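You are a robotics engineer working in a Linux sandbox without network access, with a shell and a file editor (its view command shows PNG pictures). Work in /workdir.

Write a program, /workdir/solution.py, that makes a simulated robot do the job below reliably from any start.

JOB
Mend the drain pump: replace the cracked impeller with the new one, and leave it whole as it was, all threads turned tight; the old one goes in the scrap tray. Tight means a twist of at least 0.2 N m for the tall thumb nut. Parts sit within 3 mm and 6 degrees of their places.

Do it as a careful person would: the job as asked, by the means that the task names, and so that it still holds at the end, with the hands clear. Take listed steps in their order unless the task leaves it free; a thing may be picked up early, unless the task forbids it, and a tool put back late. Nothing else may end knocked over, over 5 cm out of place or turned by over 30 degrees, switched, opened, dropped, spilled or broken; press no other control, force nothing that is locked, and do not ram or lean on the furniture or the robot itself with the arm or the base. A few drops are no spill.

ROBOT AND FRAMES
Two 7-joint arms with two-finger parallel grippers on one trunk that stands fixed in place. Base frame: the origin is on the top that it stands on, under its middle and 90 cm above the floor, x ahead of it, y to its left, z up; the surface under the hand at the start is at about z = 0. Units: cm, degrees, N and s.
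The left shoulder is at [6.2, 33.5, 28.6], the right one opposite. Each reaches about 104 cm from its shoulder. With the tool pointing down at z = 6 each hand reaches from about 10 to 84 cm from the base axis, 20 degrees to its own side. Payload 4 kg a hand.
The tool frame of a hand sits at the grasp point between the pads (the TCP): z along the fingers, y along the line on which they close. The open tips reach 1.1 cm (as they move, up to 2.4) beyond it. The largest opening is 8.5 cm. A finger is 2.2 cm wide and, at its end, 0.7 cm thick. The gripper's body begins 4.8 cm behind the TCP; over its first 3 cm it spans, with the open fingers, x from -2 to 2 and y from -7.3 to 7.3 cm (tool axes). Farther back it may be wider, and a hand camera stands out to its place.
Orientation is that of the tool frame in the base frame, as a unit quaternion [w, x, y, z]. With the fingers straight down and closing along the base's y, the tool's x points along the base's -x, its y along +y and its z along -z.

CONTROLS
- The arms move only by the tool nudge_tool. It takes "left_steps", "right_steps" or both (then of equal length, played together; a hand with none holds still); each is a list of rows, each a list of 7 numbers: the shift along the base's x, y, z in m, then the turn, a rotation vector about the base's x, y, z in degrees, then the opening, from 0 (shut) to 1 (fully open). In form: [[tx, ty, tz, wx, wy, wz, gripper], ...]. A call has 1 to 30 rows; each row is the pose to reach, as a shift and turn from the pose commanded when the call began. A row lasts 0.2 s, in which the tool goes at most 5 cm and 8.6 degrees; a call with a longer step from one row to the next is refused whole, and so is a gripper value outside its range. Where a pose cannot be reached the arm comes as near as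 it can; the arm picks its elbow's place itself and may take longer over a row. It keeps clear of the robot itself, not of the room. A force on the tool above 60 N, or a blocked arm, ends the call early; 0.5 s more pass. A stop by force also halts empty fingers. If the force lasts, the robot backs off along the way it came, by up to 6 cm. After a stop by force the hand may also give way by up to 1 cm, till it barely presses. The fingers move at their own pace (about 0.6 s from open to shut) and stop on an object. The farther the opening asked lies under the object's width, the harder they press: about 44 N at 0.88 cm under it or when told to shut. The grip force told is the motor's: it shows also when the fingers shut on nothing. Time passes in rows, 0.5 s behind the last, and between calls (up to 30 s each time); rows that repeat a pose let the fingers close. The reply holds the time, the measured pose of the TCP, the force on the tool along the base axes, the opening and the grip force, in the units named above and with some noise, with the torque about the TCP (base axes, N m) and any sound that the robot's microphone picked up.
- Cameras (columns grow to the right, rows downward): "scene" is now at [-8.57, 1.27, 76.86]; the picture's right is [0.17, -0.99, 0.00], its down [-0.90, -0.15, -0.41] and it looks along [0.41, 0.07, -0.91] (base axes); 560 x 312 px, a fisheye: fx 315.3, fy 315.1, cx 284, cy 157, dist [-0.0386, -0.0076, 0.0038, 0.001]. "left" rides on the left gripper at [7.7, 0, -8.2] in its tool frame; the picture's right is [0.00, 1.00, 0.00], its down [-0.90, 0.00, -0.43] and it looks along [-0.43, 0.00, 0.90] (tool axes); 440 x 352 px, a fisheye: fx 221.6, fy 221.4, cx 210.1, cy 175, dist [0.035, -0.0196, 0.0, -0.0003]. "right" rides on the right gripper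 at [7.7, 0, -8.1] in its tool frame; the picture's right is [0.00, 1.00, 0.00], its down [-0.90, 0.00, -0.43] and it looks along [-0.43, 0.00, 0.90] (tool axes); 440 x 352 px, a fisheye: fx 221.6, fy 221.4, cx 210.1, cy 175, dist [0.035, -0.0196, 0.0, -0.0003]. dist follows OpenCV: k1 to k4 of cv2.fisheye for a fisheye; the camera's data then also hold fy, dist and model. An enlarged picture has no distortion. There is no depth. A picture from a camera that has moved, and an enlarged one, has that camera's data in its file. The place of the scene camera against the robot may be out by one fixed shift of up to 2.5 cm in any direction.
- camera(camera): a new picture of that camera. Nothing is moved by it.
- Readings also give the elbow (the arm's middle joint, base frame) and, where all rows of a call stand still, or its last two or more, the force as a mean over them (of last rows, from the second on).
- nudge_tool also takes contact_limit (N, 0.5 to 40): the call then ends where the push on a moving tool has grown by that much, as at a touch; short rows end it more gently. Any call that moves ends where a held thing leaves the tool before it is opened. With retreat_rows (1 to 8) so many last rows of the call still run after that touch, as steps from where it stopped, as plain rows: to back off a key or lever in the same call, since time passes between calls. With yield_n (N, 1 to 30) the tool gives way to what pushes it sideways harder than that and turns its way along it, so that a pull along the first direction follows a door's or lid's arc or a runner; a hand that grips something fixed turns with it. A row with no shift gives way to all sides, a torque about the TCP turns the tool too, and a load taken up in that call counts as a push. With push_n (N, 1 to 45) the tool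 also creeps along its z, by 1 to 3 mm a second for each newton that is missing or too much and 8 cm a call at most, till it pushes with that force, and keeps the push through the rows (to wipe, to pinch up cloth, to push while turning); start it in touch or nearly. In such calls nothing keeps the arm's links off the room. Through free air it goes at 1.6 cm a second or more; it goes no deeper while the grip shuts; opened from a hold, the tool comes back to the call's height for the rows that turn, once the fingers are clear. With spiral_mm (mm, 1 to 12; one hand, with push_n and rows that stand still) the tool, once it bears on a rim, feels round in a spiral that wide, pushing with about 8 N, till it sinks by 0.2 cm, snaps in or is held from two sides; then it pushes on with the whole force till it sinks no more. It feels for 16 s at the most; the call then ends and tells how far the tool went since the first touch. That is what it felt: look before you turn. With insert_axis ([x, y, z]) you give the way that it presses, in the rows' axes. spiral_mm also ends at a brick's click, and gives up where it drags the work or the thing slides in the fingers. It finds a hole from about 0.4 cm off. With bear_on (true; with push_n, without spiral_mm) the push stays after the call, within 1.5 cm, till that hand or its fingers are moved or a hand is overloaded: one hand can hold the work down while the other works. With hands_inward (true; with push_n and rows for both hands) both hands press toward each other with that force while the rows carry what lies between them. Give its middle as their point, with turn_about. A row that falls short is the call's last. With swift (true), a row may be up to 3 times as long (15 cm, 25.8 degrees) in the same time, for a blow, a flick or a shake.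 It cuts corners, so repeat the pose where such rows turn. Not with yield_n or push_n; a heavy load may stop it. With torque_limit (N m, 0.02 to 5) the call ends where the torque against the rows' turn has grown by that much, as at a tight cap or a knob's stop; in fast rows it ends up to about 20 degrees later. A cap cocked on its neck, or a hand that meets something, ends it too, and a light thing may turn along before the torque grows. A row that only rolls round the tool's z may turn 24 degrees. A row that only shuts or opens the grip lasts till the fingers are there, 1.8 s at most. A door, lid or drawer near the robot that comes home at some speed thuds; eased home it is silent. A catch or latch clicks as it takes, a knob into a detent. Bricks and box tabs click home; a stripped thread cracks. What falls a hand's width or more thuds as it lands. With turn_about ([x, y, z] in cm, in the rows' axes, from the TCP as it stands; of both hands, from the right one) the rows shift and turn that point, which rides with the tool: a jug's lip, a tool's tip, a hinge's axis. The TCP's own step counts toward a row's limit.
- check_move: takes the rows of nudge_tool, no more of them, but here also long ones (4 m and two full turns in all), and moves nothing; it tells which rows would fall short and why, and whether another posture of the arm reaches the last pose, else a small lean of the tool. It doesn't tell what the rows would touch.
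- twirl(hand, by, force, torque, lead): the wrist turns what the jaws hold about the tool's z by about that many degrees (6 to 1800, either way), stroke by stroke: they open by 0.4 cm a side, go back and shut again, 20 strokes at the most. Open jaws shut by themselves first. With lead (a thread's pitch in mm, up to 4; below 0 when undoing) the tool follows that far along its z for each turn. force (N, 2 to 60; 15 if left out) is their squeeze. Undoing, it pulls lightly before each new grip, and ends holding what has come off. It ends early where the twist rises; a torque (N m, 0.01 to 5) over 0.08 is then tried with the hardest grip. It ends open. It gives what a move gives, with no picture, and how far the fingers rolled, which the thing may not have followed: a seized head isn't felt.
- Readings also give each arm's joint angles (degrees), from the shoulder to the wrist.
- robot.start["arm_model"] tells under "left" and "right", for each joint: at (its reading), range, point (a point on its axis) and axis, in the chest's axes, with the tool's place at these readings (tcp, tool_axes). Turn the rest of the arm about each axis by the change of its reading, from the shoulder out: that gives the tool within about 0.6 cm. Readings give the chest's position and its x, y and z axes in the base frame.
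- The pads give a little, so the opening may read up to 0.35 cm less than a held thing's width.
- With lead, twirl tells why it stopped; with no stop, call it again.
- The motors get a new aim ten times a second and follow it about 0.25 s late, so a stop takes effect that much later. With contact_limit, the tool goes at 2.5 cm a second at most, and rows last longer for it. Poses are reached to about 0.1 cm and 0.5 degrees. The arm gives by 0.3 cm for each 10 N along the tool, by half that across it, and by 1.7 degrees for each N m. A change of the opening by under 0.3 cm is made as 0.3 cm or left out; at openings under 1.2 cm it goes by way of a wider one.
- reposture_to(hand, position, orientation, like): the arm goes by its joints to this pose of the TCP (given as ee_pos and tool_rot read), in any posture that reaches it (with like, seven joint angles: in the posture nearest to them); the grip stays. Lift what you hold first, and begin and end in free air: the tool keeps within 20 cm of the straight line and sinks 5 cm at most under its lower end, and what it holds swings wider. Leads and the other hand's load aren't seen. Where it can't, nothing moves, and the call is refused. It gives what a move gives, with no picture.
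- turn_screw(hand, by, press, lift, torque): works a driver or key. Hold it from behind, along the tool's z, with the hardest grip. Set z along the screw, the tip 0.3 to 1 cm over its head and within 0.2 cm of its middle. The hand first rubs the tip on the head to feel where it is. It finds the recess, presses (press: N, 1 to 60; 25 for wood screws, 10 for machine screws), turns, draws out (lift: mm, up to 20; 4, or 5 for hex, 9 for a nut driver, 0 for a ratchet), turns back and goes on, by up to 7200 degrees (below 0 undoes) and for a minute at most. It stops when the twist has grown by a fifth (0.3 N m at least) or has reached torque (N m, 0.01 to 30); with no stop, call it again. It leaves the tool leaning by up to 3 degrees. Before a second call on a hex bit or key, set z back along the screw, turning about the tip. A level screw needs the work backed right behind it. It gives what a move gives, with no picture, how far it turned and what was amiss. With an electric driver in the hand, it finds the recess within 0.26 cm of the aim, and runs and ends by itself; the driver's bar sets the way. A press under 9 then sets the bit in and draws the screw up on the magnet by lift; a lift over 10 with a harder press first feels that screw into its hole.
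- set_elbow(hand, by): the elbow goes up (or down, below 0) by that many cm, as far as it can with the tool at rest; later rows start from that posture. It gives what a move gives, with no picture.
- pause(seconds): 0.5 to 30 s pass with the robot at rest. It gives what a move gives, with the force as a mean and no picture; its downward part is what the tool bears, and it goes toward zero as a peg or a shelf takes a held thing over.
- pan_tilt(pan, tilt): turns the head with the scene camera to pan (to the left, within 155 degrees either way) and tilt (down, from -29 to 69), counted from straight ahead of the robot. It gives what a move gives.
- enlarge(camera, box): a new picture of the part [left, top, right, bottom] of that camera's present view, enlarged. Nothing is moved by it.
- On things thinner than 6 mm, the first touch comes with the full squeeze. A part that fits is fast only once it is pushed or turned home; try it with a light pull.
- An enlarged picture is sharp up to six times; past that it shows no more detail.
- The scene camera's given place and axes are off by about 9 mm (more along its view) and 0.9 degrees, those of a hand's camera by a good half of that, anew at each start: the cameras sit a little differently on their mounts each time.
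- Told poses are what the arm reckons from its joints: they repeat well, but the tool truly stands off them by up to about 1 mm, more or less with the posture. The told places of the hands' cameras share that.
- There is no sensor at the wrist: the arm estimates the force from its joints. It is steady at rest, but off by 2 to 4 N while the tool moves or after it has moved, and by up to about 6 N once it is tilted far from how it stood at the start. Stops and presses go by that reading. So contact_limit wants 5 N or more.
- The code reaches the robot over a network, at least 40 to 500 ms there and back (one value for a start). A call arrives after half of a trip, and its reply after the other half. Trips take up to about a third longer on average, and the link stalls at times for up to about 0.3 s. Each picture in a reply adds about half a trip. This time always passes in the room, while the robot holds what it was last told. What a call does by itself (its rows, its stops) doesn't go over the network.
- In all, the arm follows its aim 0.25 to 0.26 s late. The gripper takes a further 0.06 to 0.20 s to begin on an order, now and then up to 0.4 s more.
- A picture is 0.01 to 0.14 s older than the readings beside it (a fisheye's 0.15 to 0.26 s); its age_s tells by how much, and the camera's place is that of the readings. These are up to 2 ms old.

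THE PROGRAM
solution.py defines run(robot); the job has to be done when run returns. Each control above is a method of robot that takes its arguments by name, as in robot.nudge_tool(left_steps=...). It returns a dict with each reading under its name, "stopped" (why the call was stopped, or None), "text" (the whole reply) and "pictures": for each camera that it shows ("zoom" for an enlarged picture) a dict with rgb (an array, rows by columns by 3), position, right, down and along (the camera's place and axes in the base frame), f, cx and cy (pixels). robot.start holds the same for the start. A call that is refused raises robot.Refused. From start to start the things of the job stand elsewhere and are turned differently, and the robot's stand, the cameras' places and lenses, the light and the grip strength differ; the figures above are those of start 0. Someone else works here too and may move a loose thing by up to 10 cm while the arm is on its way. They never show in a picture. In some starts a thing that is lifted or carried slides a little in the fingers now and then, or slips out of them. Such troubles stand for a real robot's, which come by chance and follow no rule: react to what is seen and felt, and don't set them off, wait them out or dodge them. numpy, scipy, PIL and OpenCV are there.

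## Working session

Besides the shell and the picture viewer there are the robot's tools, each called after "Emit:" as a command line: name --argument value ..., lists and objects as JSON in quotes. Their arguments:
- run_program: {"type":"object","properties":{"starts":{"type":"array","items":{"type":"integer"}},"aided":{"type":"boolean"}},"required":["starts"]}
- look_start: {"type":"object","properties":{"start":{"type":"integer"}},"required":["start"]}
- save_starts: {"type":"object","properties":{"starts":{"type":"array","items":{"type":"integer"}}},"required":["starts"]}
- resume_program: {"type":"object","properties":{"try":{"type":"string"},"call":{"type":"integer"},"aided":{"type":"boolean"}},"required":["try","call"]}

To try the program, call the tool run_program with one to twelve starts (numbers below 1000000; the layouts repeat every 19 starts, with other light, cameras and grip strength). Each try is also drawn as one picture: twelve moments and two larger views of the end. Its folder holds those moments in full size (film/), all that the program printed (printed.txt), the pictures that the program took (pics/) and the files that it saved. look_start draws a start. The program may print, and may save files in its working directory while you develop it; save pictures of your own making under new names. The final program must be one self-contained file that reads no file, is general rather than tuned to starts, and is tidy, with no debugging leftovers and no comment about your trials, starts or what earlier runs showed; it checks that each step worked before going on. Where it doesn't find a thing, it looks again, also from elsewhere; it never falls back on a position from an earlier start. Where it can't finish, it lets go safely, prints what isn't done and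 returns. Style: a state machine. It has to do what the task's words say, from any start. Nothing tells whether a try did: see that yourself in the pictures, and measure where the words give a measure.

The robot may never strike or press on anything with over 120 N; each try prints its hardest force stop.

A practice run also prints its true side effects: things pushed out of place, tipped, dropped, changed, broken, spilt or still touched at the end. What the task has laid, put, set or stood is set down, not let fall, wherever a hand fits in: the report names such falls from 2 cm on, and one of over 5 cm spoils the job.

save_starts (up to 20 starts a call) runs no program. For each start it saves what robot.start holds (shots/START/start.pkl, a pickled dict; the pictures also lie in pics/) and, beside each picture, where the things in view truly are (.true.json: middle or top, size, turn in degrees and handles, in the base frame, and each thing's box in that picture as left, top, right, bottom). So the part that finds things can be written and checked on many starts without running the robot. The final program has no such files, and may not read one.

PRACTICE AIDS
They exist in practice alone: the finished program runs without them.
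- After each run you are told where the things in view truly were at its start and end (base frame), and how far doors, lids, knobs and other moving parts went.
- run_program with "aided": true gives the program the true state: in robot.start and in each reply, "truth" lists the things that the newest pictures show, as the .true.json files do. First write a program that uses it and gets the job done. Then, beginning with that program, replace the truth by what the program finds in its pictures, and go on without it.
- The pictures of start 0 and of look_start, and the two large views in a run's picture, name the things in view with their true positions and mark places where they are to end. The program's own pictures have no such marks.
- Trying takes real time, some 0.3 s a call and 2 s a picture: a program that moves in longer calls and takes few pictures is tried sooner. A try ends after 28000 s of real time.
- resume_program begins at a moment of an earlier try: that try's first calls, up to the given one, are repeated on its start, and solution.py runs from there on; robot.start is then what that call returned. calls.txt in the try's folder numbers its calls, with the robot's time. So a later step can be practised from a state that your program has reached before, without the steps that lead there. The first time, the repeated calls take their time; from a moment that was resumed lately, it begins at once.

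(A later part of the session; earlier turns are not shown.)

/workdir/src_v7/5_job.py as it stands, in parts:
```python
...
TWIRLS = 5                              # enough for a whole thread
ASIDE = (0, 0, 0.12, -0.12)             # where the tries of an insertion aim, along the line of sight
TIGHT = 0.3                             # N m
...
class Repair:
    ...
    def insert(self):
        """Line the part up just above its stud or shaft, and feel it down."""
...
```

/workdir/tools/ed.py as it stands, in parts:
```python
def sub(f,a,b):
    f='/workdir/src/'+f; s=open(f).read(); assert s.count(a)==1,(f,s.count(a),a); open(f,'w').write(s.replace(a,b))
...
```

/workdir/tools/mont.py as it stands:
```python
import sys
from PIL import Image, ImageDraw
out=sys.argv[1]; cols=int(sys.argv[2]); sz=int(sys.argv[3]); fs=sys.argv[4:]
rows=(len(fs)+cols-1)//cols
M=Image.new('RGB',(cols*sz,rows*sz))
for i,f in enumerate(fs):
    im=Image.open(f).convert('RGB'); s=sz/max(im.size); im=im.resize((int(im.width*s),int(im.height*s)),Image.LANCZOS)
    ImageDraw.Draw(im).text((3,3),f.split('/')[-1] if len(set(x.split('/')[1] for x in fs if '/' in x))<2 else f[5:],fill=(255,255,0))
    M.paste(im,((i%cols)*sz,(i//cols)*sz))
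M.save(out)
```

View /tmp/m705.png

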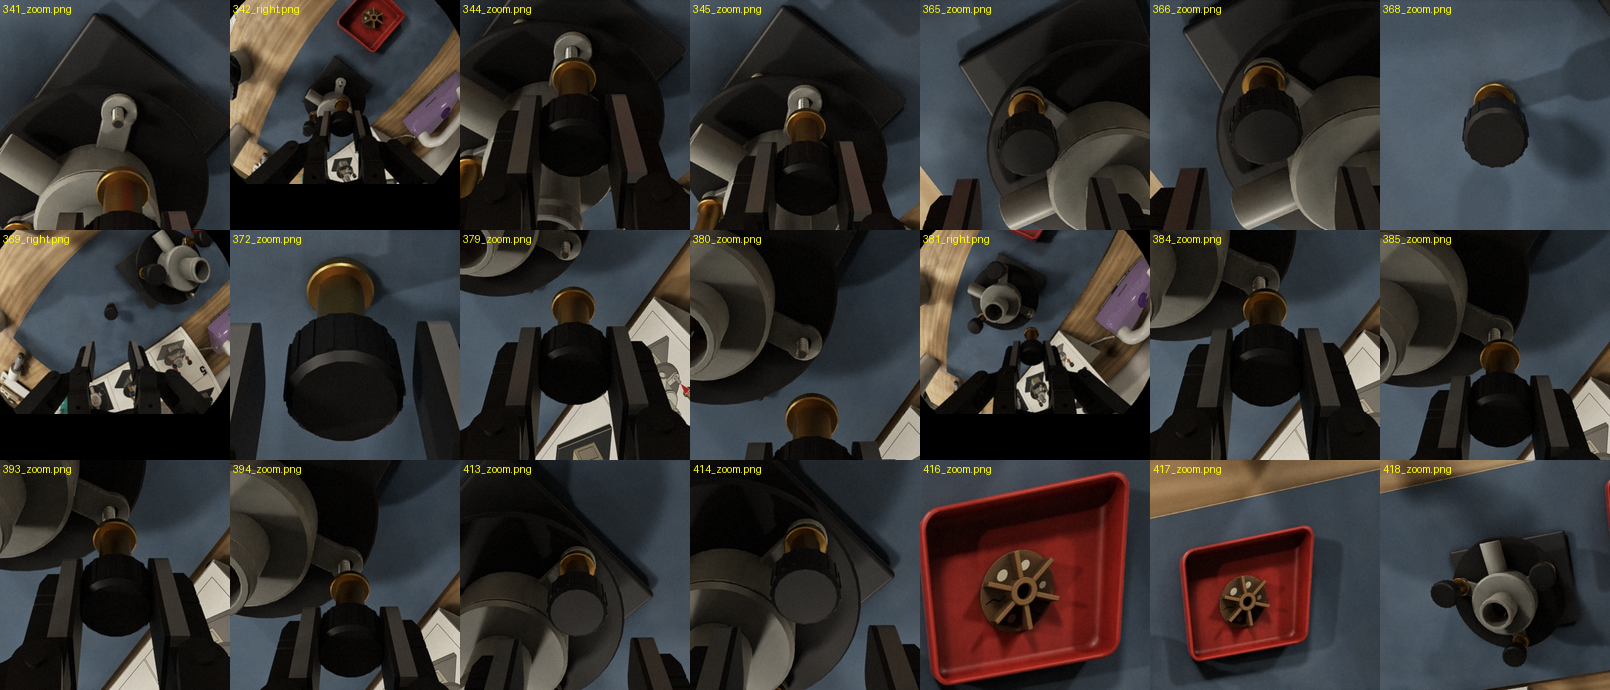

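```bash
cd /workdir && python3 - <<'E'
import sys; sys.path.insert(0,'tools')
from ed import sub
sub('5_job.py','ASIDE = (0, 0, 0.12, -0.12)             # where','ASIDE = (0, 0, 0.12, -0.12, 0.2, -0.2)  # where')
E
tools/mk.sh final; md5sum solution.py; awk 'length>120' solution.py | wc -l; grep -n "^ASIDE" -B2 -A2 solution.py; rm -rf src_v8; cp -r src src_v8
```

```text
1512 dev/final.py
64ec80dc01dd3621eb68b21d95c3b007  solution.py
0
896-IDLE_PLACE = np.array([32.0, 54.0, 33.0])   # with the left hand here, its upper arm can stand upright
897-TWIRLS = 5                              # enough for a whole thread
898:ASIDE = (0, 0, 0.12, -0.12, 0.2, -0.2)  # where the tries of an insertion aim, along the line of sight
899-TIGHT = 0.3                             # N m
900-TRIES = 16                              # goes at one task
```

Emit:
run_program --starts '[806,2062,2032,2068,2025,2021,2079,2005]' --aided false

```text
start 806: the program ran to its end; ended at 1840 s after 380 calls; force stops 0; side effects: none; picture: runs/033_start806/film.png
truly, at the start (base frame, cm): pump motor middle [28.5, 11.0, 5.4], turned -90.0 degrees; new impeller middle [26.5, -20.0, 1.8], turned -90.0 degrees; pump housing middle [28.6, 11.0, 10.4], turned -90.0 degrees; shaft cap middle [28.5, 11.0, 9.9], turned -90.0 degrees; tall thumb nut middle [33.9, 11.0, 9.9], turned -90.0 degrees; tall thumb nut middle [26.2, 15.9, 9.9], turned -90.0 degrees; tall thumb nut middle [26.2, 6.1, 9.9], turned -90.0 degrees; cracked impeller middle [28.5, 11.0, 8.2], turned -90.0 degrees; scrap top [23.5, 30.0, 1.3], turned -90.0 degrees; starch trigger middle [40.4, 60.3, 18.1], turned to -0.0 degrees (shut 0.0, open 20.0); stain remover trigger middle [56.5, 59.7, 18.1],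 turned to -0.0 degrees (shut 0.0, open 20.0); starch spray bottle middle [43.9, 61.0, 11.6], turned -170.0 degrees; stain remover spray bottle middle [59.9, 60.9, 11.6], turned -160.0 degrees; leaflet middle [54.0, -12.8, 13.7], turned -90.0 degrees; iron heat dial middle [57.5, 28.5, 7.9], turned to 0.0 degrees (shut 0.0, open 270.0); blue project board middle [29.5, 11.0, 0.5], turned -90.0 degrees
truly, at the end (base frame, cm): pump motor middle [28.6, 11.0, 5.4], turned -90.0 degrees; new impeller middle [28.7, 11.0, 8.2], turned -91.0 degrees; pump housing middle [28.8, 11.1, 10.4], turned -90.0 degrees; shaft cap middle [28.6, 11.0, 9.9], turned -71.0 degrees; tall thumb nut middle [34.0, 11.0, 9.9], turned -99.0 degrees; tall thumb nut middle [26.3, 15.9, 9.9], turned -127.0 degrees; tall thumb nut middle [26.3, 6.1, 9.9], turned -125.0 degrees; cracked impeller middle [23.7, 30.1, 2.2], turned -50.0 degrees; scrap top [23.5, 30.0, 1.3], turned -90.0 degrees; starch trigger middle [40.4, 60.3, 18.1], turned to -0.0 degrees (shut 0.0, open 20.0); starch spray bottle middle [43.9, 61.0, 11.6], turned -170.0 degrees; stain remover trigger middle [56.5, 59.7, 18.1], turned to -0.0 degrees (shut 0.0, open 20.0); blue project board middle [29.5, 11.0, 0.5], turned -90.0 degrees; scrap tray middle [23.5, 30.0, 2.3], turned -90.0 degrees; clothes brush middle [26.0, 61.0, 1.8], turned -176.0 degrees; iron heat dial middle [57.5, 28.5, 7.9], turned to 0.0 degrees (shut 0.0, open 270.0)
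truly, parts that move: starch trigger turns from 0 (shut) to 20 (open) degrees: -0 at the start, -0 to -0 on the way, -0 at the end; stain remover trigger turns from 0 (shut) to 20 (open) degrees: -0 at the start, -0 to -0 on the way, -0 at the end; iron heat dial turns from 0 (shut) to 270 (open) degrees: 0 at the start, 0 to 0 on the way, 0 at the end; steamer lid turns from 0 (shut) to 95 (open) degrees: -0 at the start, -0 to -0 on the way, -0 at the end

start 2062: the program ran to its end; ended at 1980 s after 506 calls; force stops 0; side effects: none; picture: runs/033_start2062/film.png
truly, at the start (base frame, cm): pump motor middle [32.2, 16.5, 5.4], turned -91.0 degrees; new impeller middle [29.9, -14.5, 1.8], turned -91.0 degrees; pump housing middle [32.2, 16.5, 10.4], turned -91.0 degrees; tall thumb nut middle [37.6, 16.4, 9.9], turned -91.0 degrees; tall thumb nut middle [29.9, 21.4, 9.9], turned -91.0 degrees; tall thumb nut middle [29.8, 11.6, 9.9], turned -91.0 degrees; scrap top [27.3, 35.5, 1.3], turned -91.0 degrees; starch trigger middle [45.4, 65.3, 18.1], turned to -0.0 degrees (shut 0.0, open 20.0); stain remover trigger middle [61.5, 64.7, 18.1], turned to -0.0 degrees (shut 0.0, open 20.0); starch spray bottle middle [48.9, 66.0, 11.6], turned -170.0 degrees; leaflet middle [59.0, -7.8, 13.7], turned -90.0 degrees; blue project board middle [33.2, 16.4, 0.5], turned -91.0 degrees; iron plug middle [72.8, 0.0, 17.2], turned -90.0 degrees; clothes brush middle [31.0, 66.0, 1.8], turned -176.0 degrees; stain remover spray bottle middle [64.9, 65.9, 11.6], turned -160.0 degrees; iron heat dial middle [62.5, 33.5, 7.9], turned to 0.0 degrees (shut 0.0, open 270.0)
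truly, at the end (base frame, cm): pump motor middle [32.1, 16.5, 5.4], turned -90.0 degrees; new impeller middle [32.1, 16.4, 8.2], turned -91.0 degrees; pump housing middle [32.2, 16.4, 10.4], turned -90.0 degrees; shaft cap middle [32.1, 16.5, 9.9], turned -25.0 degrees; tall thumb nut middle [37.5, 16.4, 9.9], turned -113.0 degrees; tall thumb nut middle [29.8, 21.4, 9.9], turned -127.0 degrees; tall thumb nut middle [29.8, 11.6, 9.9], turned -129.0 degrees; cracked impeller middle [27.5, 35.5, 2.2], turned -71.0 degrees; scrap top [27.4, 35.5, 1.3], turned -91.0 degrees; starch trigger middle [45.4, 65.3, 18.1], turned to -0.0 degrees (shut 0.0, open 20.0); blue project board middle [33.2, 16.4, 0.5], turned -91.0 degrees; starch spray bottle middle [48.9, 66.0, 11.6], turned -170.0 degrees; clothes brush middle [31.0, 66.0, 1.8], turned -176.0 degrees; scrap tray middle [27.4, 35.5, 2.3], turned -91.0 degrees; stain remover trigger middle [61.5, 64.7, 18.1], turned to -0.0 degrees (shut 0.0, open 20.0); iron heat dial middle [62.5, 33.5, 7.9], turned to 0.0 degrees (shut 0.0, open 270.0)
truly, parts that move: starch trigger turns from 0 (shut) to 20 (open) degrees: -0 at the start, -0 to -0 on the way, -0 at the end; stain remover trigger turns from 0 (shut) to 20 (open) degrees: -0 at the start, -0 to -0 on the way, -0 at the end; iron heat dial turns from 0 (shut) to 270 (open) degrees: 0 at the start, 0 to 0 on the way, 0 at the end; steamer lid turns from 0 (shut) to 95 (open) degrees: -0 at the start, -0 to -0 on the way, -0 at the end; steam button slides from 0 (shut) to 3 (open) mm: -0 at the start, -0 to -0 on the way, -0 at the end; steamer switch turns from 0 (shut) to 50 (open) degrees: -0 at the start, -0 to -0 on the way, -0 at the end

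start 2032: the program ran to its end; ended at 1826 s after 372 calls; force stops 0; side effects: none; picture: runs/033_start2032/film.png
truly, at the start (base frame, cm): pump motor middle [27.2, 11.4, 5.4], turned -91.0 degrees; new impeller middle [24.7, -19.6, 1.8], turned -91.0 degrees; pump housing middle [27.2, 11.4, 10.4], turned -91.0 degrees; shaft cap middle [27.2, 11.4, 9.9], turned -91.0 degrees; tall thumb nut middle [32.6, 11.3, 9.9], turned -91.0 degrees; tall thumb nut middle [25.0, 16.3, 9.9], turned -91.0 degrees; tall thumb nut middle [24.8, 6.5, 9.9], turned -91.0 degrees; cracked impeller middle [27.2, 11.4, 8.2], turned -91.0 degrees; scrap top [22.5, 30.5, 1.3], turned -91.0 degrees; starch trigger middle [40.4, 60.3, 18.1], turned to -0.0 degrees (shut 0.0, open 20.0); stain remover trigger middle [56.5, 59.7, 18.1], turned to -0.0 degrees (shut 0.0, open 20.0); blue project board middle [28.2, 11.4, 0.5], turned -91.0 degrees; leaflet middle [54.0, -12.8, 13.7], turned -90.0 degrees; starch spray bottle middle [43.9, 61.0, 11.6], turned -170.0 degrees; iron plug middle [67.8, -5.0, 17.2], turned -90.0 degrees; iron heat dial middle [57.5, 28.5, 7.9], turned to 0.0 degrees (shut 0.0, open 270.0)
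truly, at the end (base frame, cm): pump motor middle [27.2, 11.4, 5.4], turned -91.0 degrees; new impeller middle [27.2, 11.4, 8.2], turned -92.0 degrees; pump housing middle [27.3, 11.4, 10.4], turned -91.0 degrees; shaft cap middle [27.2, 11.4, 9.9], turned -95.0 degrees; tall thumb nut middle [32.6, 11.3, 9.9], turned -99.0 degrees; tall thumb nut middle [25.0, 16.3, 9.9], turned -128.0 degrees; tall thumb nut middle [24.9, 6.5, 9.9], turned -143.0 degrees; cracked impeller middle [22.5, 30.5, 2.2], turned -50.0 degrees; scrap top [22.5, 30.5, 1.3], turned -91.0 degrees; starch trigger middle [40.4, 60.3, 18.1], turned to -0.0 degrees (shut 0.0, open 20.0); starch spray bottle middle [43.9, 61.0, 11.6], turned -170.0 degrees; stain remover trigger middle [56.5, 59.7, 18.1], turned to -0.0 degrees (shut 0.0, open 20.0); blue project board middle [28.2, 11.4, 0.5], turned -91.0 degrees; scrap tray middle [22.5, 30.5, 2.3], turned -91.0 degrees; clothes brush middle [26.0, 61.0, 1.8], turned -176.0 degrees; iron heat dial middle [57.5, 28.5, 7.9], turned to 0.0 degrees (shut 0.0, open 270.0)
truly, parts that move: starch trigger turns from 0 (shut) to 20 (open) degrees: -0 at the start, -0 to -0 on the way, -0 at the end; stain remover trigger turns from 0 (shut) to 20 (open) degrees: -0 at the start, -0 to -0 on the way, -0 at the end; iron heat dial turns from 0 (shut) to 270 (open) degrees: 0 at the start, 0 to 0 on the way, 0 at the end; steamer lid turns from 0 (shut) to 95 (open) degrees: -0 at the start, -0 to -0 on the way, -0 at the end; steamer switch turns from 0 (shut) to 50 (open) degrees: -0 at the start, -0 to -0 on the way, -0 at the end

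start 2068: the program ran to its end; ended at 1440 s after 579 calls; force stops 0; side effects: none; picture: runs/033_start2068/film.png
truly, at the start (base frame, cm): pump motor middle [33.5, 11.0, 5.4], turned -90.0 degrees; new impeller middle [31.5, -20.0, 1.8], turned -90.0 degrees; pump housing middle [33.6, 11.0, 10.4], turned -90.0 degrees; tall thumb nut middle [38.9, 11.0, 9.9], turned -90.0 degrees; tall thumb nut middle [31.2, 15.9, 9.9], turned -90.0 degrees; tall thumb nut middle [31.2, 6.1, 9.9], turned -90.0 degrees; scrap top [28.5, 30.0, 1.3], turned -90.0 degrees; starch trigger middle [45.4, 60.3, 18.1], turned to -0.0 degrees (shut 0.0, open 20.0); stain remover trigger middle [61.5, 59.7, 18.1], turned to -0.0 degrees (shut 0.0, open 20.0); starch spray bottle middle [48.9, 61.0, 11.6], turned -170.0 degrees; leaflet middle [59.0, -12.8, 13.7], turned -90.0 degrees; blue project board middle [34.5, 11.0, 0.5], turned -90.0 degrees; iron heat dial middle [62.5, 28.5, 7.9], turned to 0.0 degrees (shut 0.0, open 270.0); stain remover spray bottle middle [64.9, 60.9, 11.6], turned -160.0 degrees; iron plug middle [72.8, -5.0, 17.2], turned -90.0 degrees; clothes brush middle [31.0, 61.0, 1.8], turned -176.0 degrees
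truly, at the end (base frame, cm): pump motor middle [33.5, 11.2, 5.4], turned -90.0 degrees; new impeller middle [33.6, 11.2, 8.2], turned -90.0 degrees; pump housing middle [41.0, -12.7, 4.2], turned -130.0 degrees; shaft cap middle [44.7, 7.3, 1.7], turned -162.0 degrees; tall thumb nut middle [33.5, -2.5, 3.2], turned -39.0 degrees; tall thumb nut middle [40.6, -2.2, 3.2], turned -88.0 degrees; tall thumb nut middle [26.3, -2.2, 3.2], turned -67.0 degrees; cracked impeller middle [28.5, 30.2, 2.2], turned -50.0 degrees; scrap top [28.5, 30.2, 1.3], turned -90.0 degrees; starch trigger middle [45.4, 60.3, 18.1], turned to -0.0 degrees (shut 0.0, open 20.0); blue project board middle [34.5, 11.2, 0.5], turned -90.0 degrees; leaflet middle [59.0, -12.8, 13.7], turned -90.0 degrees; starch spray bottle middle [48.9, 61.0, 11.6], turned -170.0 degrees; iron plug middle [72.8, -5.0, 17.2], turned -90.0 degrees; iron cord middle [67.2, 1.9, 3.4]; clothes brush middle [31.0, 61.0, 1.8], turned -176.0 degrees
truly, parts that move: starch trigger turns from 0 (shut) to 20 (open) degrees: -0 at the start, -0 to -0 on the way, -0 at the end; stain remover trigger turns from 0 (shut) to 20 (open) degrees: -0 at the start, -0 to -0 on the way, -0 at the end; iron heat dial turns from 0 (shut) to 270 (open) degrees: 0 at the start, 0 to 0 on the way, 0 at the end; steamer lid turns from 0 (shut) to 95 (open) degrees: -0 at the start, -0 to -0 on the way, -0 at the end; steam button slides from 0 (shut) to 3 (open) mm: -0 at the start, -0 to -0 on the way, -0 at the end; steamer switch turns from 0 (shut) to 50 (open) degrees: -0 at the start, -0 to -0 on the way, -0 at the end
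Stopping: too many tries with the shaft cap
Not done: the shaft cap is not fitted.
Not done: the housing is not fitted.
Not done: the thumb nut 3 is not fitted.
Not done: the thumb nut 2 is not fitted.
Not done: the thumb nut 1 is not fitted.

start 2025: the program ran to its end; ended at 1723 s after 365 calls; force stops 0; side effects: none; picture: runs/033_start2025/film.png
truly, at the start (base frame, cm): pump motor middle [28.5, 11.0, 5.4], turned -90.0 degrees; new impeller middle [26.5, -20.0, 1.8], turned -90.0 degrees; pump housing middle [28.6, 11.0, 10.4], turned -90.0 degrees; shaft cap middle [28.5, 11.0, 9.9], turned -90.0 degrees; tall thumb nut middle [33.9, 11.0, 9.9], turned -90.0 degrees; tall thumb nut middle [26.2, 15.9, 9.9], turned -90.0 degrees; tall thumb nut middle [26.2, 6.1, 9.9], turned -90.0 degrees; cracked impeller middle [28.5, 11.0, 8.2], turned -90.0 degrees; scrap top [23.5, 30.0, 1.3], turned -90.0 degrees; starch trigger middle [40.4, 60.3, 18.1], turned to -0.0 degrees (shut 0.0, open 20.0); stain remover trigger middle [56.5, 59.7, 18.1], turned to -0.0 degrees (shut 0.0, open 20.0); blue project board middle [29.5, 11.0, 0.5], turned -90.0 degrees; leaflet middle [54.0, -12.8, 13.7], turned -90.0 degrees; starch spray bottle middle [43.9, 61.0, 11.6], turned -170.0 degrees; iron plug middle [67.8, -5.0, 17.2], turned -90.0 degrees; iron cord middle [62.2, 1.9, 3.4]
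truly, at the end (base frame, cm): pump motor middle [28.6, 11.0, 5.4], turned -90.0 degrees; new impeller middle [28.6, 11.0, 8.2], turned -91.0 degrees; pump housing middle [28.8, 11.1, 10.4], turned -90.0 degrees; shaft cap middle [28.6, 11.0, 9.9], turned 91.0 degrees; tall thumb nut middle [34.0, 11.0, 9.9], turned -114.0 degrees; tall thumb nut middle [26.3, 15.9, 9.9], turned -131.0 degrees; tall thumb nut middle [26.3, 6.1, 9.9], turned -134.0 degrees; cracked impeller middle [23.6, 30.1, 2.2], turned -50.0 degrees; scrap top [23.5, 30.0, 1.3], turned -90.0 degrees; starch trigger middle [40.4, 60.3, 18.1], turned to -0.0 degrees (shut 0.0, open 20.0); starch spray bottle middle [43.9, 61.0, 11.6], turned -170.0 degrees; stain remover trigger middle [56.5, 59.7, 18.1], turned to -0.0 degrees (shut 0.0, open 20.0); blue project board middle [29.5, 11.0, 0.5], turned -90.0 degrees; scrap tray middle [23.5, 30.0, 2.3], turned -90.0 degrees; clothes brush middle [26.0, 61.0, 1.8], turned -176.0 degrees; iron heat dial middle [57.5, 28.5, 7.9], turned to 0.0 degrees (shut 0.0, open 270.0)
truly, parts that move: starch trigger turns from 0 (shut) to 20 (open) degrees: -0 at the start, -0 to -0 on the way, -0 at the end; stain remover trigger turns from 0 (shut) to 20 (open) degrees: -0 at the start, -0 to -0 on the way, -0 at the end; iron heat dial turns from 0 (shut) to 270 (open) degrees: 0 at the start, 0 to 0 on the way, 0 at the end; steamer lid turns from 0 (shut) to 95 (open) degrees: -0 at the start, -0 to -0 on the way, -0 at the end; steam button slides from 0 (shut) to 3 (open) mm: -0 at the start, -0 to -0 on the way, -0 at the end

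start 2021: the program ran to its end; ended at 1769 s after 398 calls; force stops 0; side effects: none; picture: runs/033_start2021/film.png
truly, at the start (base frame, cm): pump motor middle [28.5, 11.0, 5.4], turned -90.0 degrees; new impeller middle [26.5, -20.0, 1.8], turned -90.0 degrees; pump housing middle [28.6, 11.0, 10.4], turned -90.0 degrees; shaft cap middle [28.5, 11.0, 9.9], turned -90.0 degrees; tall thumb nut middle [33.9, 11.0, 9.9], turned -90.0 degrees; tall thumb nut middle [26.2, 15.9, 9.9], turned -90.0 degrees; tall thumb nut middle [26.2, 6.1, 9.9], turned -90.0 degrees; cracked impeller middle [28.5, 11.0, 8.2], turned -90.0 degrees; scrap top [23.5, 30.0, 1.3], turned -90.0 degrees; starch trigger middle [40.4, 60.3, 18.1], turned to -0.0 degrees (shut 0.0, open 20.0); iron heat dial middle [57.5, 28.5, 7.9], turned to 0.0 degrees (shut 0.0, open 270.0); stain remover trigger middle [56.5, 59.7, 18.1], turned to -0.0 degrees (shut 0.0, open 20.0); starch spray bottle middle [43.9, 61.0, 11.6], turned -170.0 degrees; leaflet middle [54.0, -12.8, 13.7], turned -90.0 degrees; iron middle [57.5, 30.0, 7.6], turned -90.0 degrees; scrap tray middle [23.5, 30.0, 2.3], turned -90.0 degrees
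truly, at the end (base frame, cm): pump motor middle [28.6, 11.0, 5.4], turned -90.0 degrees; new impeller middle [28.6, 11.1, 8.2], turned -90.0 degrees; pump housing middle [28.6, 11.1, 10.4], turned -90.0 degrees; shaft cap middle [28.6, 11.0, 9.9], turned 10.0 degrees; tall thumb nut middle [34.0, 11.0, 9.9], turned -123.0 degrees; tall thumb nut middle [26.3, 15.9, 9.9], turned -129.0 degrees; tall thumb nut middle [26.3, 6.1, 9.9], turned -126.0 degrees; cracked impeller middle [23.5, 30.0, 2.2], turned -50.0 degrees; scrap top [23.5, 30.0, 1.3], turned -90.0 degrees; starch trigger middle [40.4, 60.3, 18.1], turned to -0.0 degrees (shut 0.0, open 20.0); starch spray bottle middle [43.9, 61.0, 11.6], turned -170.0 degrees; stain remover trigger middle [56.5, 59.7, 18.1], turned to -0.0 degrees (shut 0.0, open 20.0); blue project board middle [29.5, 11.0, 0.5], turned -90.0 degrees; scrap tray middle [23.5, 30.0, 2.3], turned -90.0 degrees; clothes brush middle [26.0, 61.0, 1.8], turned -176.0 degrees; iron heat dial middle [57.5, 28.5, 7.9], turned to 0.0 degrees (shut 0.0, open 270.0)
truly, parts that move: starch trigger turns from 0 (shut) to 20 (open) degrees: -0 at the start, -0 to -0 on the way, -0 at the end; iron heat dial turns from 0 (shut) to 270 (open) degrees: 0 at the start, 0 to 0 on the way, 0 at the end; stain remover trigger turns from 0 (shut) to 20 (open) degrees: -0 at the start, -0 to -0 on the way, -0 at the end; steamer lid turns from 0 (shut) to 95 (open) degrees: -0 at the start, -0 to -0 on the way, -0 at the end; steam button slides from 0 (shut) to 3 (open) mm: -0 at the start, -0 to -0 on the way, -0 at the end

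start 2079: the program ran to its end; ended at 1707 s after 356 calls; force stops 0; side effects: none; picture: runs/033_start2079/film.png
truly, at the start (base frame, cm): pump motor middle [28.5, 11.0, 5.4], turned -90.0 degrees; new impeller middle [26.5, -20.0, 1.8], turned -90.0 degrees; pump housing middle [28.6, 11.0, 10.4], turned -90.0 degrees; tall thumb nut middle [33.9, 11.0, 9.9], turned -90.0 degrees; tall thumb nut middle [26.2, 15.9, 9.9], turned -90.0 degrees; tall thumb nut middle [26.2, 6.1, 9.9], turned -90.0 degrees; scrap top [23.5, 30.0, 1.3], turned -90.0 degrees; starch trigger middle [40.4, 60.3, 18.1], turned to -0.0 degrees (shut 0.0, open 20.0); stain remover trigger middle [56.5, 59.7, 18.1], turned to -0.0 degrees (shut 0.0, open 20.0); starch spray bottle middle [43.9, 61.0, 11.6], turned -170.0 degrees; leaflet middle [54.0, -12.8, 13.7], turned -90.0 degrees; stain remover spray bottle middle [59.9, 60.9, 11.6], turned -160.0 degrees; iron plug middle [67.8, -5.0, 17.2], turned -90.0 degrees; blue project board middle [29.5, 11.0, 0.5], turned -90.0 degrees; iron cord middle [62.2, 1.9, 3.4]; clothes brush middle [26.0, 61.0, 1.8], turned -176.0 degrees
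truly, at the end (base frame, cm): pump motor middle [28.6, 11.0, 5.4], turned -90.0 degrees; new impeller middle [28.5, 11.1, 8.2], turned -90.0 degrees; pump housing middle [28.7, 11.1, 10.4], turned -90.0 degrees; shaft cap middle [28.6, 11.0, 9.9], turned -90.0 degrees; tall thumb nut middle [34.0, 11.0, 9.9], turned -123.0 degrees; tall thumb nut middle [26.3, 15.9, 9.9], turned -125.0 degrees; tall thumb nut middle [26.3, 6.1, 9.9], turned -126.0 degrees; cracked impeller middle [23.5, 30.0, 2.2], turned -50.0 degrees; scrap top [23.5, 30.0, 1.3], turned -90.0 degrees; starch trigger middle [40.4, 60.3, 18.1], turned to -0.0 degrees (shut 0.0, open 20.0); starch spray bottle middle [43.9, 61.0, 11.6], turned -170.0 degrees; stain remover trigger middle [56.5, 59.7, 18.1], turned to -0.0 degrees (shut 0.0, open 20.0); blue project board middle [29.5, 11.0, 0.5], turned -90.0 degrees; scrap tray middle [23.5, 30.0, 2.3], turned -90.0 degrees; clothes brush middle [26.0, 61.0, 1.8], turned -176.0 degrees; iron heat dial middle [57.5, 28.5, 7.9], turned to 0.0 degrees (shut 0.0, open 270.0)
truly, parts that move: starch trigger turns from 0 (shut) to 20 (open) degrees: -0 at the start, -0 to -0 on the way, -0 at the end; stain remover trigger turns from 0 (shut) to 20 (open) degrees: -0 at the start, -0 to -0 on the way, -0 at the end; iron heat dial turns from 0 (shut) to 270 (open) degrees: 0 at the start, 0 to 0 on the way, 0 at the end; steamer lid turns from 0 (shut) to 95 (open) degrees: -0 at the start, -0 to -0 on the way, -0 at the end; steam button slides from 0 (shut) to 3 (open) mm: -0 at the start, -0 to -0 on the way, -0 at the end; steamer switch turns from 0 (shut) to 50 (open) degrees: -0 at the start, -0 to -0 on the way, -0 at the end

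start 2005: the program ran to its end; ended at 1728 s after 375 calls; force stops 0; side effects: none; picture: runs/033_start2005/film.png
truly, at the start (base frame, cm): pump motor middle [32.2, 16.5, 5.4], turned -91.0 degrees; new impeller middle [29.9, -14.5, 1.8], turned -91.0 degrees; pump housing middle [32.2, 16.5, 10.4], turned -91.0 degrees; tall thumb nut middle [37.6, 16.4, 9.9], turned -91.0 degrees; tall thumb nut middle [29.9, 21.4, 9.9], turned -91.0 degrees; tall thumb nut middle [29.8, 11.6, 9.9], turned -91.0 degrees; scrap top [27.3, 35.5, 1.3], turned -91.0 degrees; starch trigger middle [45.4, 65.3, 18.1], turned to -0.0 degrees (shut 0.0, open 20.0); stain remover trigger middle [61.5, 64.7, 18.1], turned to -0.0 degrees (shut 0.0, open 20.0); starch spray bottle middle [48.9, 66.0, 11.6], turned -170.0 degrees; iron heat dial middle [62.5, 33.5, 7.9], turned to 0.0 degrees (shut 0.0, open 270.0); leaflet middle [59.0, -7.8, 13.7], turned -90.0 degrees; stain remover spray bottle middle [64.9, 65.9, 11.6], turned -160.0 degrees; scrap tray middle [27.3, 35.5, 2.3], turned -91.0 degrees; clothes brush middle [31.0, 66.0, 1.8], turned -176.0 degrees; iron middle [62.5, 35.0, 7.6], turned -90.0 degrees
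truly, at the end (base frame, cm): pump motor middle [32.3, 16.5, 5.4], turned -91.0 degrees; new impeller middle [32.3, 16.5, 8.2], turned -91.0 degrees; pump housing middle [32.4, 16.6, 10.4], turned -91.0 degrees; shaft cap middle [32.3, 16.5, 9.9], turned 90.0 degrees; tall thumb nut middle [37.7, 16.5, 9.9], turned -101.0 degrees; tall thumb nut middle [30.1, 21.4, 9.9], turned -133.0 degrees; tall thumb nut middle [29.9, 11.7, 9.9], turned -140.0 degrees; cracked impeller middle [27.7, 35.5, 2.2], turned -70.0 degrees; scrap top [27.4, 35.5, 1.3], turned -91.0 degrees; starch trigger middle [45.4, 65.3, 18.1], turned to -0.0 degrees (shut 0.0, open 20.0); blue project board middle [33.2, 16.5, 0.5], turned -91.0 degrees; starch spray bottle middle [48.9, 66.0, 11.6], turned -170.0 degrees; clothes brush middle [31.0, 66.0, 1.8], turned -176.0 degrees; scrap tray middle [27.4, 35.5, 2.3], turned -91.0 degrees; stain remover trigger middle [61.5, 64.7, 18.1], turned to -0.0 degrees (shut 0.0, open 20.0); iron heat dial middle [62.5, 33.5, 7.9], turned to 0.0 degrees (shut 0.0, open 270.0)
truly, parts that move: starch trigger turns from 0 (shut) to 20 (open) degrees: -0 at the start, -0 to -0 on the way, -0 at the end; stain remover trigger turns from 0 (shut) to 20 (open) degrees: -0 at the start, -0 to -0 on the way, -0 at the end; iron heat dial turns from 0 (shut) to 270 (open) degrees: 0 at the start, 0 to 0 on the way, 0 at the end; steamer lid turns from 0 (shut) to 95 (open) degrees: -0 at the start, -0 to -0 on the way, -0 at the end; steam button slides from 0 (shut) to 3 (open) mm: -0 at the start, -0 to -0 on the way, -0 at the end
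```

```bash
cd /workdir; ls runs/033_start2068/pics/*.png | xargs -n1 basename | tr '\n' ' ' | sed 's/.png//g; s/_zoom/z/g; s/_right/r/g'; echo; python3 tools/mont.py /tmp/m1.png 7 230 $(ls runs/033_start2068/pics/*.png | sed -n 66,107p)
```

```text
000_left 000r 000_scene 005r 006r 007z 010z 012z 015z 017z 021r 022z 023r 025z 028z 031z 034z 036z 039z 055z 056r 067z 069z 070r 073z 092z 093r 102z 104z 105r 108z 125z 126r 135z 137z 138r 141z 148z 149r 158z 160z 161r 163z 170z 171r 180z 183z 184r 187z 193z 194z 195r 203z 205z 206r 210z 216z 217z 218r 220z 221z 227z 228z 230z 231r 233z 241z 242z 243r 246z 247z 262z 263z 264r 266z 267z 284z 285z 286r 288z 289z 309z 310z 311r 313z 314z 332z 333z 334r 336z 337z 356z 357z 358r 360z 361z 381z 382z 383r 385z 386z 402z 403z 404r 406z 407z 426z 427z 428r 431z 432z 441z 442z 461z 462z 463r 465z 466z 484z 485z 486r 488z 489z 505z 506z 507r 509z 510z 527z 528z 529r 531z 532z 554z 555z 556r 560z 561z 579z 580z 581r 583z 584z 
```

View /tmp/m1.png

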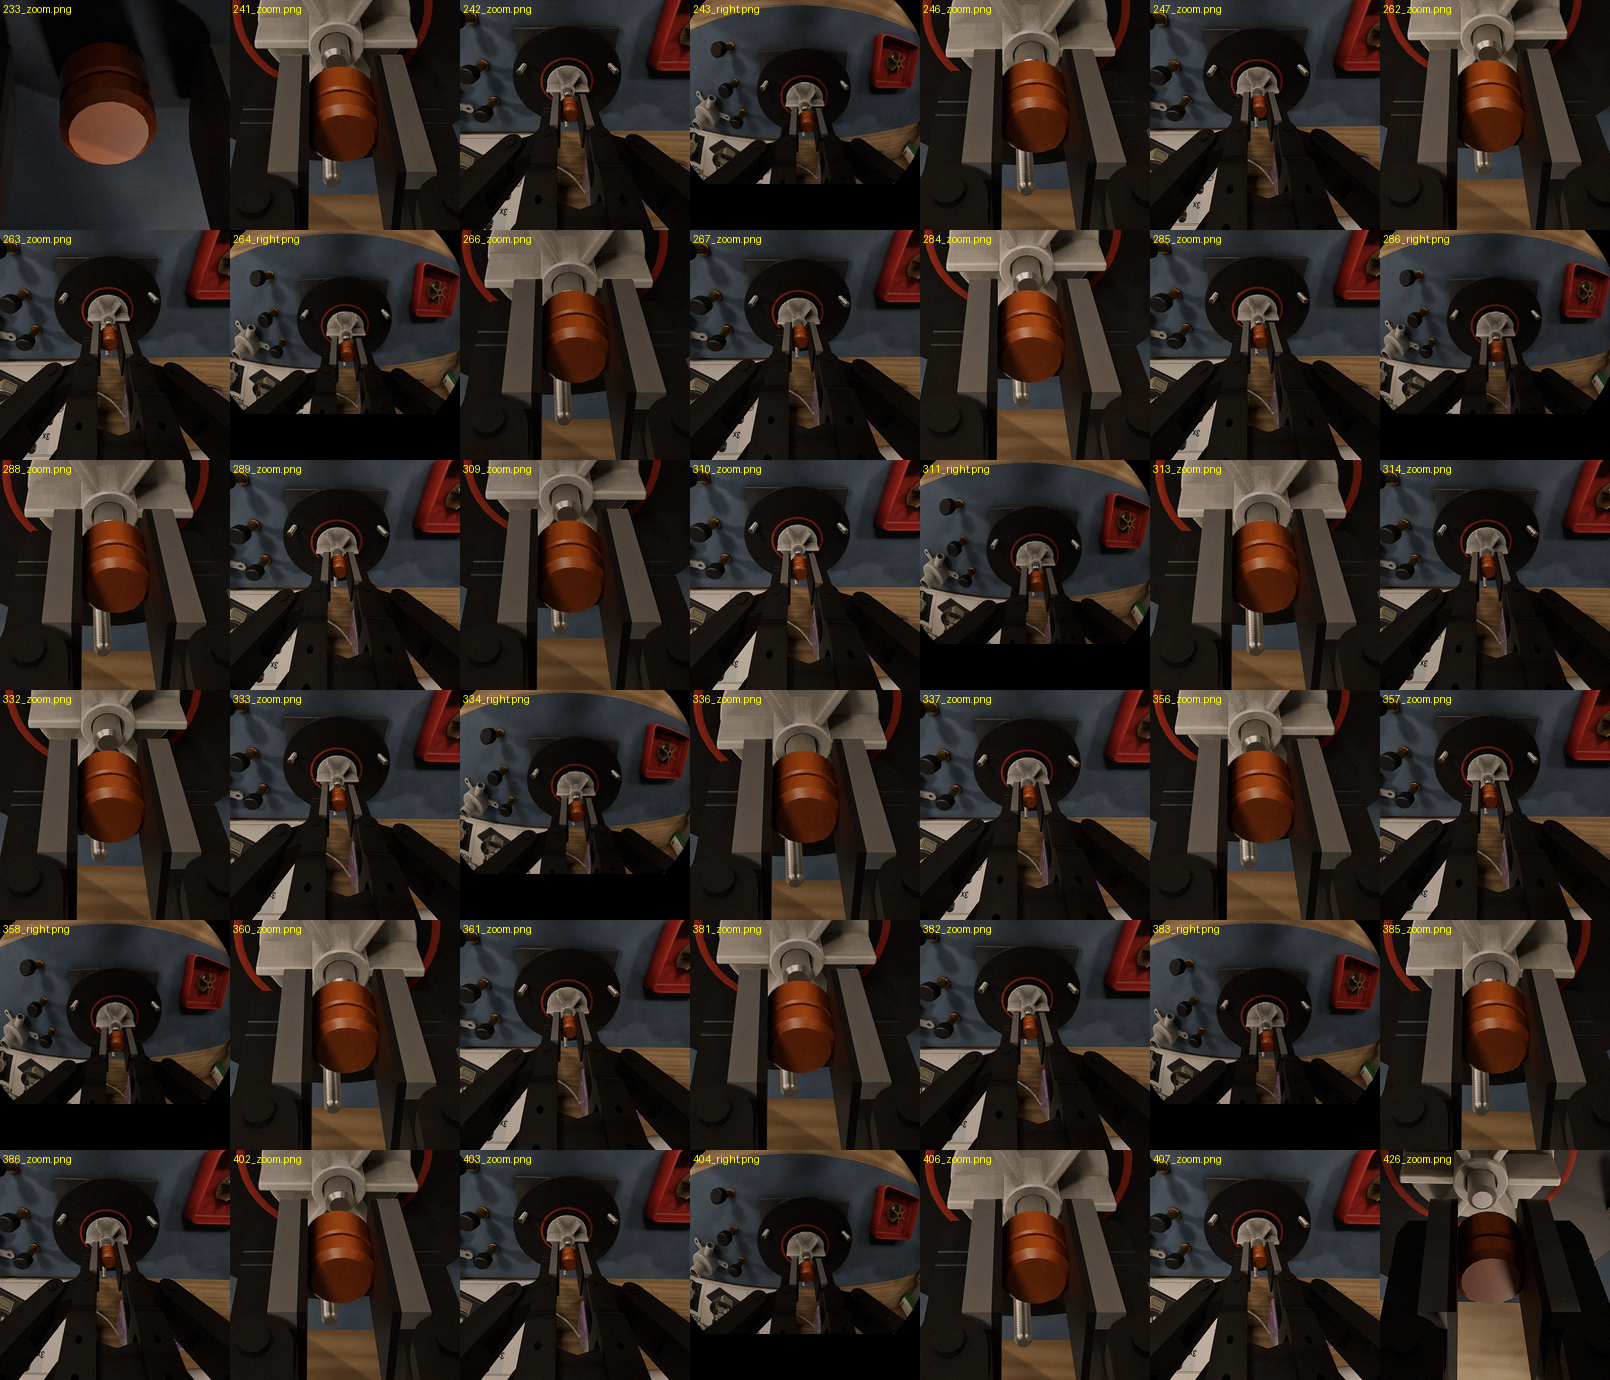

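```bash
cd /workdir && sed -n 200,290p runs/033_start2068/calls.txt | awk '{printf "%s:%s:%s ", $1,$2,substr($4,1,3)}'; echo; cat src/3_arm.py; ls dev; sed -n 90,140p dev/hooks.py
```

```text
200:968.2:nud 201:969.6:nud 202:969.8:enl 203:970.3:enl 204:974.8:nud 205:975.0:enl 206:975.4:cam 207:980.8:nud 208:981.0:enl 209:982.3:nud 210:984.1:nud 211:985.6:nud 212:987.6:nud 213:992.5:nud 214:993.9:nud 215:994.1:enl 216:994.6:enl 217:995.0:cam 218:996.6:nud 219:998.0:nud 220:998.2:enl 221:998.7:enl 222:1000.0:nud 223:1003.2:nud 224:1004.3:nud 225:1005.5:nud 226:1006.6:nud 227:1007.8:nud 228:1008.9:nud 229:1010.0:nud 230:1011.2:nud 231:1012.3:nud 232:1013.9:nud 233:1015.4:nud 234:1016.6:nud 235:1017.8:nud 236:1018.0:enl 237:1018.5:enl 238:1018.9:cam 239:1020.7:nud 240:1020.9:enl 241:1021.4:enl 242:1022.7:nud 243:1025.7:nud 244:1026.6:nud 245:1028.1:nud 246:1029.3:nud 247:1030.4:nud 248:1031.6:nud 249:1032.7:nud 250:1033.8:nud 251:1035.0:nud 252:1036.1:nud 253:1037.3:nud 254:1038.8:nud 255:1040.3:nud 256:1041.5:nud 257:1042.7:nud 258:1042.9:enl 259:1043.4:enl 260:1043.8:cam 261:1045.6:nud 262:1045.9:enl 263:1046.4:enl 264:1047.7:nud 265:1050.2:nud 266:1051.2:nud 267:1053.3:nud 268:1054.3:nud 269:1055.8:nud 270:1057.0:nud 271:1058.1:nud 272:1059.2:nud 273:1060.4:nud 274:1061.5:nud 275:1062.7:nud 276:1063.8:nud 277:1065.0:nud 278:1066.5:nud 279:1068.0:nud 280:1069.2:nud 281:1070.4:nud 282:1070.6:enl 283:1071.1:enl 284:1071.6:cam 285:1073.4:nud 286:1073.7:enl 287:1074.2:enl 288:1075.5:nud 289:1078.8:nud 290:1079.7:nud 
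# --------------------------------------------------------------------------------------------- arm

SHOULDER = np.array([6.2, -33.5, 28.6])
IDLE_SHOULDER = SHOULDER * [1, -1, 1]
WRIST = np.array([0.0, 0.0, -31.0])     # in the tool's frame
REACH = (26.0, 71.5)                    # from the shoulder to the wrist
ROLL, LEAN = 165.0, 72.0                # how far the wrist may roll, and the tool may lean
TURN_STEP = 8.0                         # the most that a row turns
FULL_OPENING = 8.5
SQUEEZE = 1.2                           # how far under a part's width the jaws are told to go


class Slipped(Exception):
    """The part in the hand is gone."""


class Stuck(Exception):
    """The job can't go on."""


def tip(opening):
    """How far the finger tips reach beyond the TCP."""
    return np.sqrt(32.66 - (opening / 2 - 0.6) ** 2) - 3.3


def hand_blocks(opening):
    """The hand as blocks in the tool's frame, from the fingers back to the wrist."""
    end, pad = tip(opening), opening / 2
    blocks = [((-2, -7.3, -7.8), (2, 7.3, -4.8))]
    for side in (1, -1):
        blocks += [((-1.1, side * pad, end - 4), (1.1, side * (pad + 0.7), end)),
                   ((-1.3, side * (pad + 0.6), end - 4), (1.3, side * (pad + 1.5), end - 0.6)),
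                   ((-2, side * pad, -4.8), (2, side * (pad + 3.5), end - 3.7))]
    return blocks


def hull(opening):
    """Points all over the hand, the wrist, the camera and its line of sight, in the tool's frame."""
    blocks = hand_blocks(opening) + [((2, -2.5, -11), (9.7, 2.5, -6.3)), ((-4.7, -5, -35), (4.7, 5, -10))]
    points = [np.linspace((7.7, 0, -8.1), (2.0, 0, 0), 12)]
    for corners in np.sort(blocks, axis=1):
        step = 0.6 if corners[1, 2] > -1 else 2.5
        axes = [np.linspace(low, high, int(np.ceil((high - low) / step)) + 1) for low, high in corners.T]
        points.append(lattice(*axes).reshape(-1, 3))
    return np.vstack(points)


def reachable(tool):
    wrist = apply(tool, WRIST)
    return REACH[0] <= norm(wrist - SHOULDER) <= REACH[1] and norm((wrist - IDLE_SHOULDER)[:2]) > 15


def tool_pose(place, yaw, lean=(0, 0, 0)):
    return pose(place, lean) @ spin(yaw) @ DOWN


def attitude(tool):
    """The wrist's roll, the yaw that it leads to (not wrapped), and the lean from straight down."""
    lean = unit(np.cross(-UP, tool[:3, 2])) * angle_between(-UP, tool[:3, 2])
    ahead, arm = -(pose(turn=-lean) @ tool)[:2, 0], apply(tool, WRIST) - SHOULDER
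    yaw, bearing = np.degrees(np.arctan2([ahead[1], arm[1]], [ahead[0], arm[0]]))
    roll = (yaw - bearing) % 360 - 180
    return roll, roll + bearing - 180, lean


def rolled(tool, roll):
    """The same pose of an upright tool, with the wrist at another roll."""
    return tool @ spin(attitude(tool)[0] - roll)


class Arm(Thing):
    """One arm. As a thing, it is the hand that hides part of each picture and carries a part."""

    def __init__(self, robot, side):
        super().__init__("hand", [], 13, 0)
        self.robot, self.side, self.load = robot, side, None
        self.read(robot.start)
        self.opening = self.width

    def read(self, reply):
        w, x, y, z = self.reading("tool_rot", reply)
        self.reply = reply
        self.pose = pose(self.reading("ee_pos"), Rotation.from_quat([x, y, z, w]).as_rotvec(degrees=True))
        self.width = float(self.reading("gripper_width"))
        self.solids = [Block(VAGUE, *(np.sort(block, axis=0) + [[-0.1], [0.1]]))
                       for block in hand_blocks(self.width)]
        if self.load and self.width < self.load.grip.width - 0.6:
            raise Slipped

    def reading(self, name, reply=None):
        return np.array((reply or self.reply)[f"{self.side}_{name}"], float)

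    @property
    def level(self):
        return self.pose[2, 3]

    def nudge(self, rows, opening=None, **stops):
        """Play rows of (shift, turn) from the commanded pose. Returns why it stopped early, if it did."""
        self.opening = self.opening if opening is None else opening
        jaws = float(np.clip(self.opening / FULL_OPENING, 0, 1))
        steps = [[*map(float, np.divide(shift, 100)), *map(float, turn), jaws] for shift, turn in rows]
        self.read(self.robot.nudge_tool(**{f"{self.side}_steps": steps}, **stops))
        return self.reply["stopped"]

    def jaws(self, opening):
        self.nudge([(0 * UP, 0 * UP)], opening)

    def shift(self, way, rows=3, turn=0 * UP, **stops):
        """Go and turn by so much from the commanded pose, also under load."""
        self.nudge([(share * way, share * turn) for share in [*np.linspace(0, 1, rows + 1)[1:], 1]], **stops)

    def twirl(self, angle, **limits):
        """Turn the nut between the jaws, clockwise if the angle is above 0. Returns why it stopped early."""
        self.read(self.robot.twirl(hand=self.side, by=angle, lead=float(np.sign(angle)) * THREAD_PITCH, **limits))
        self.opening = self.width - SQUEEZE * (self.reading("finger_force") > 5)
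        return self.reply["stopped"] or ""

    def unwind(self):
        """Roll the wrist back to about the middle of its range."""
        self.shift(0 * UP, 12, self.reading("joint angles")[6] * self.pose[:3, 2])

    def move(self, *goals, opening=None, pace=4.0, **stops):
        """Go through the goals in straight lines, by at most pace a row. True if it got there."""
        path = [self.pose]
        for goal in goals:
            start, (_, yaw0, lean0), (_, yaw1, lean1) = path[-1][:3, 3], attitude(path[-1]), attitude(goal)
            rows = max(norm(goal[:3, 3] - start) / pace, (abs(yaw1 - yaw0) + norm(lean1 - lean0)) / TURN_STEP)
            for share in np.linspace(0, 1, int(rows) + 2)[1:]:
                path.append(tool_pose(start + share * (goal[:3, 3] - start), yaw0 + share * (yaw1 - yaw0),
                                      lean0 + share * (lean1 - lean0)))
            path.append(goal)
        for first in range(0, len(path) - 1, 21):
            origin = path[first]
            rows = [(tool[:3, 3] - origin[:3, 3], turn_of(tool @ inv(origin))) for tool in path[first + 1:first + 22]]
            if self.nudge(rows, opening, **stops):
                self.jaws(self.opening)
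                return False
            if norm(self.pose[:3, 3] - origin[:3, 3] - rows[-1][0]) > 0.6:
                return False
        return True

    def feel(self, goal, pace=0.5, force=6):
        """Go to the goal until something is in the way, and make sure that a touch is a real one."""
        for attempt in range(4):
            before = self.pose[:3, 3]
            if self.move(goal, pace=pace, contact_limit=force):
                return True
            if attempt and norm(self.pose[:3, 3] - before) < 0.15:
                break
            pace = min(pace, 0.2)
        return False


P.json
ba.py
boardtest.py
casts.py
drop.py
final.py
fix.pkl
geo.py
hooks.py
models.py
off.py
pics.py
rests.py
solution_final_12of12.py
state.py
t1.py
t10.py
t11.py
t12.py
t13.py
t2.py
t3.py
t4.py
t5.py
t6.py
t7.py
t7b.py
t8.py
t9.py
view0.py
x1.py
x2.py
x3.py
x4.py
x5.py
        if name == 'calibrate': L('  error', self.eye.error[:3, 3], turn_of(self.eye.error), DEV['fits'], _cmp(self.bench.motor))
        if name == 'confirm': L('  confirm', DEV['fits'], _cmp(self.part))
        for post in POST.get(name, ()): post(self)
        return r
    g.__name__ = name
    setattr(Repair, name, g)
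PRE, POST = {}, {}
for _n in 'survey calibrate review approach grip unscrew lift carry set_down insert press screw tighten confirm recover inspect give_up'.split():
    if hasattr(Repair, _n): _wrap_state(_n)
def print(*a): builtins.print(*a); L('PRINT', *a)
def run(robot):
    DEV['rep'] = rep = Repair(Spy(robot))
    rep.run(); L('END', rep.arm.reply['clock'], 'cpu', time.process_time())
```

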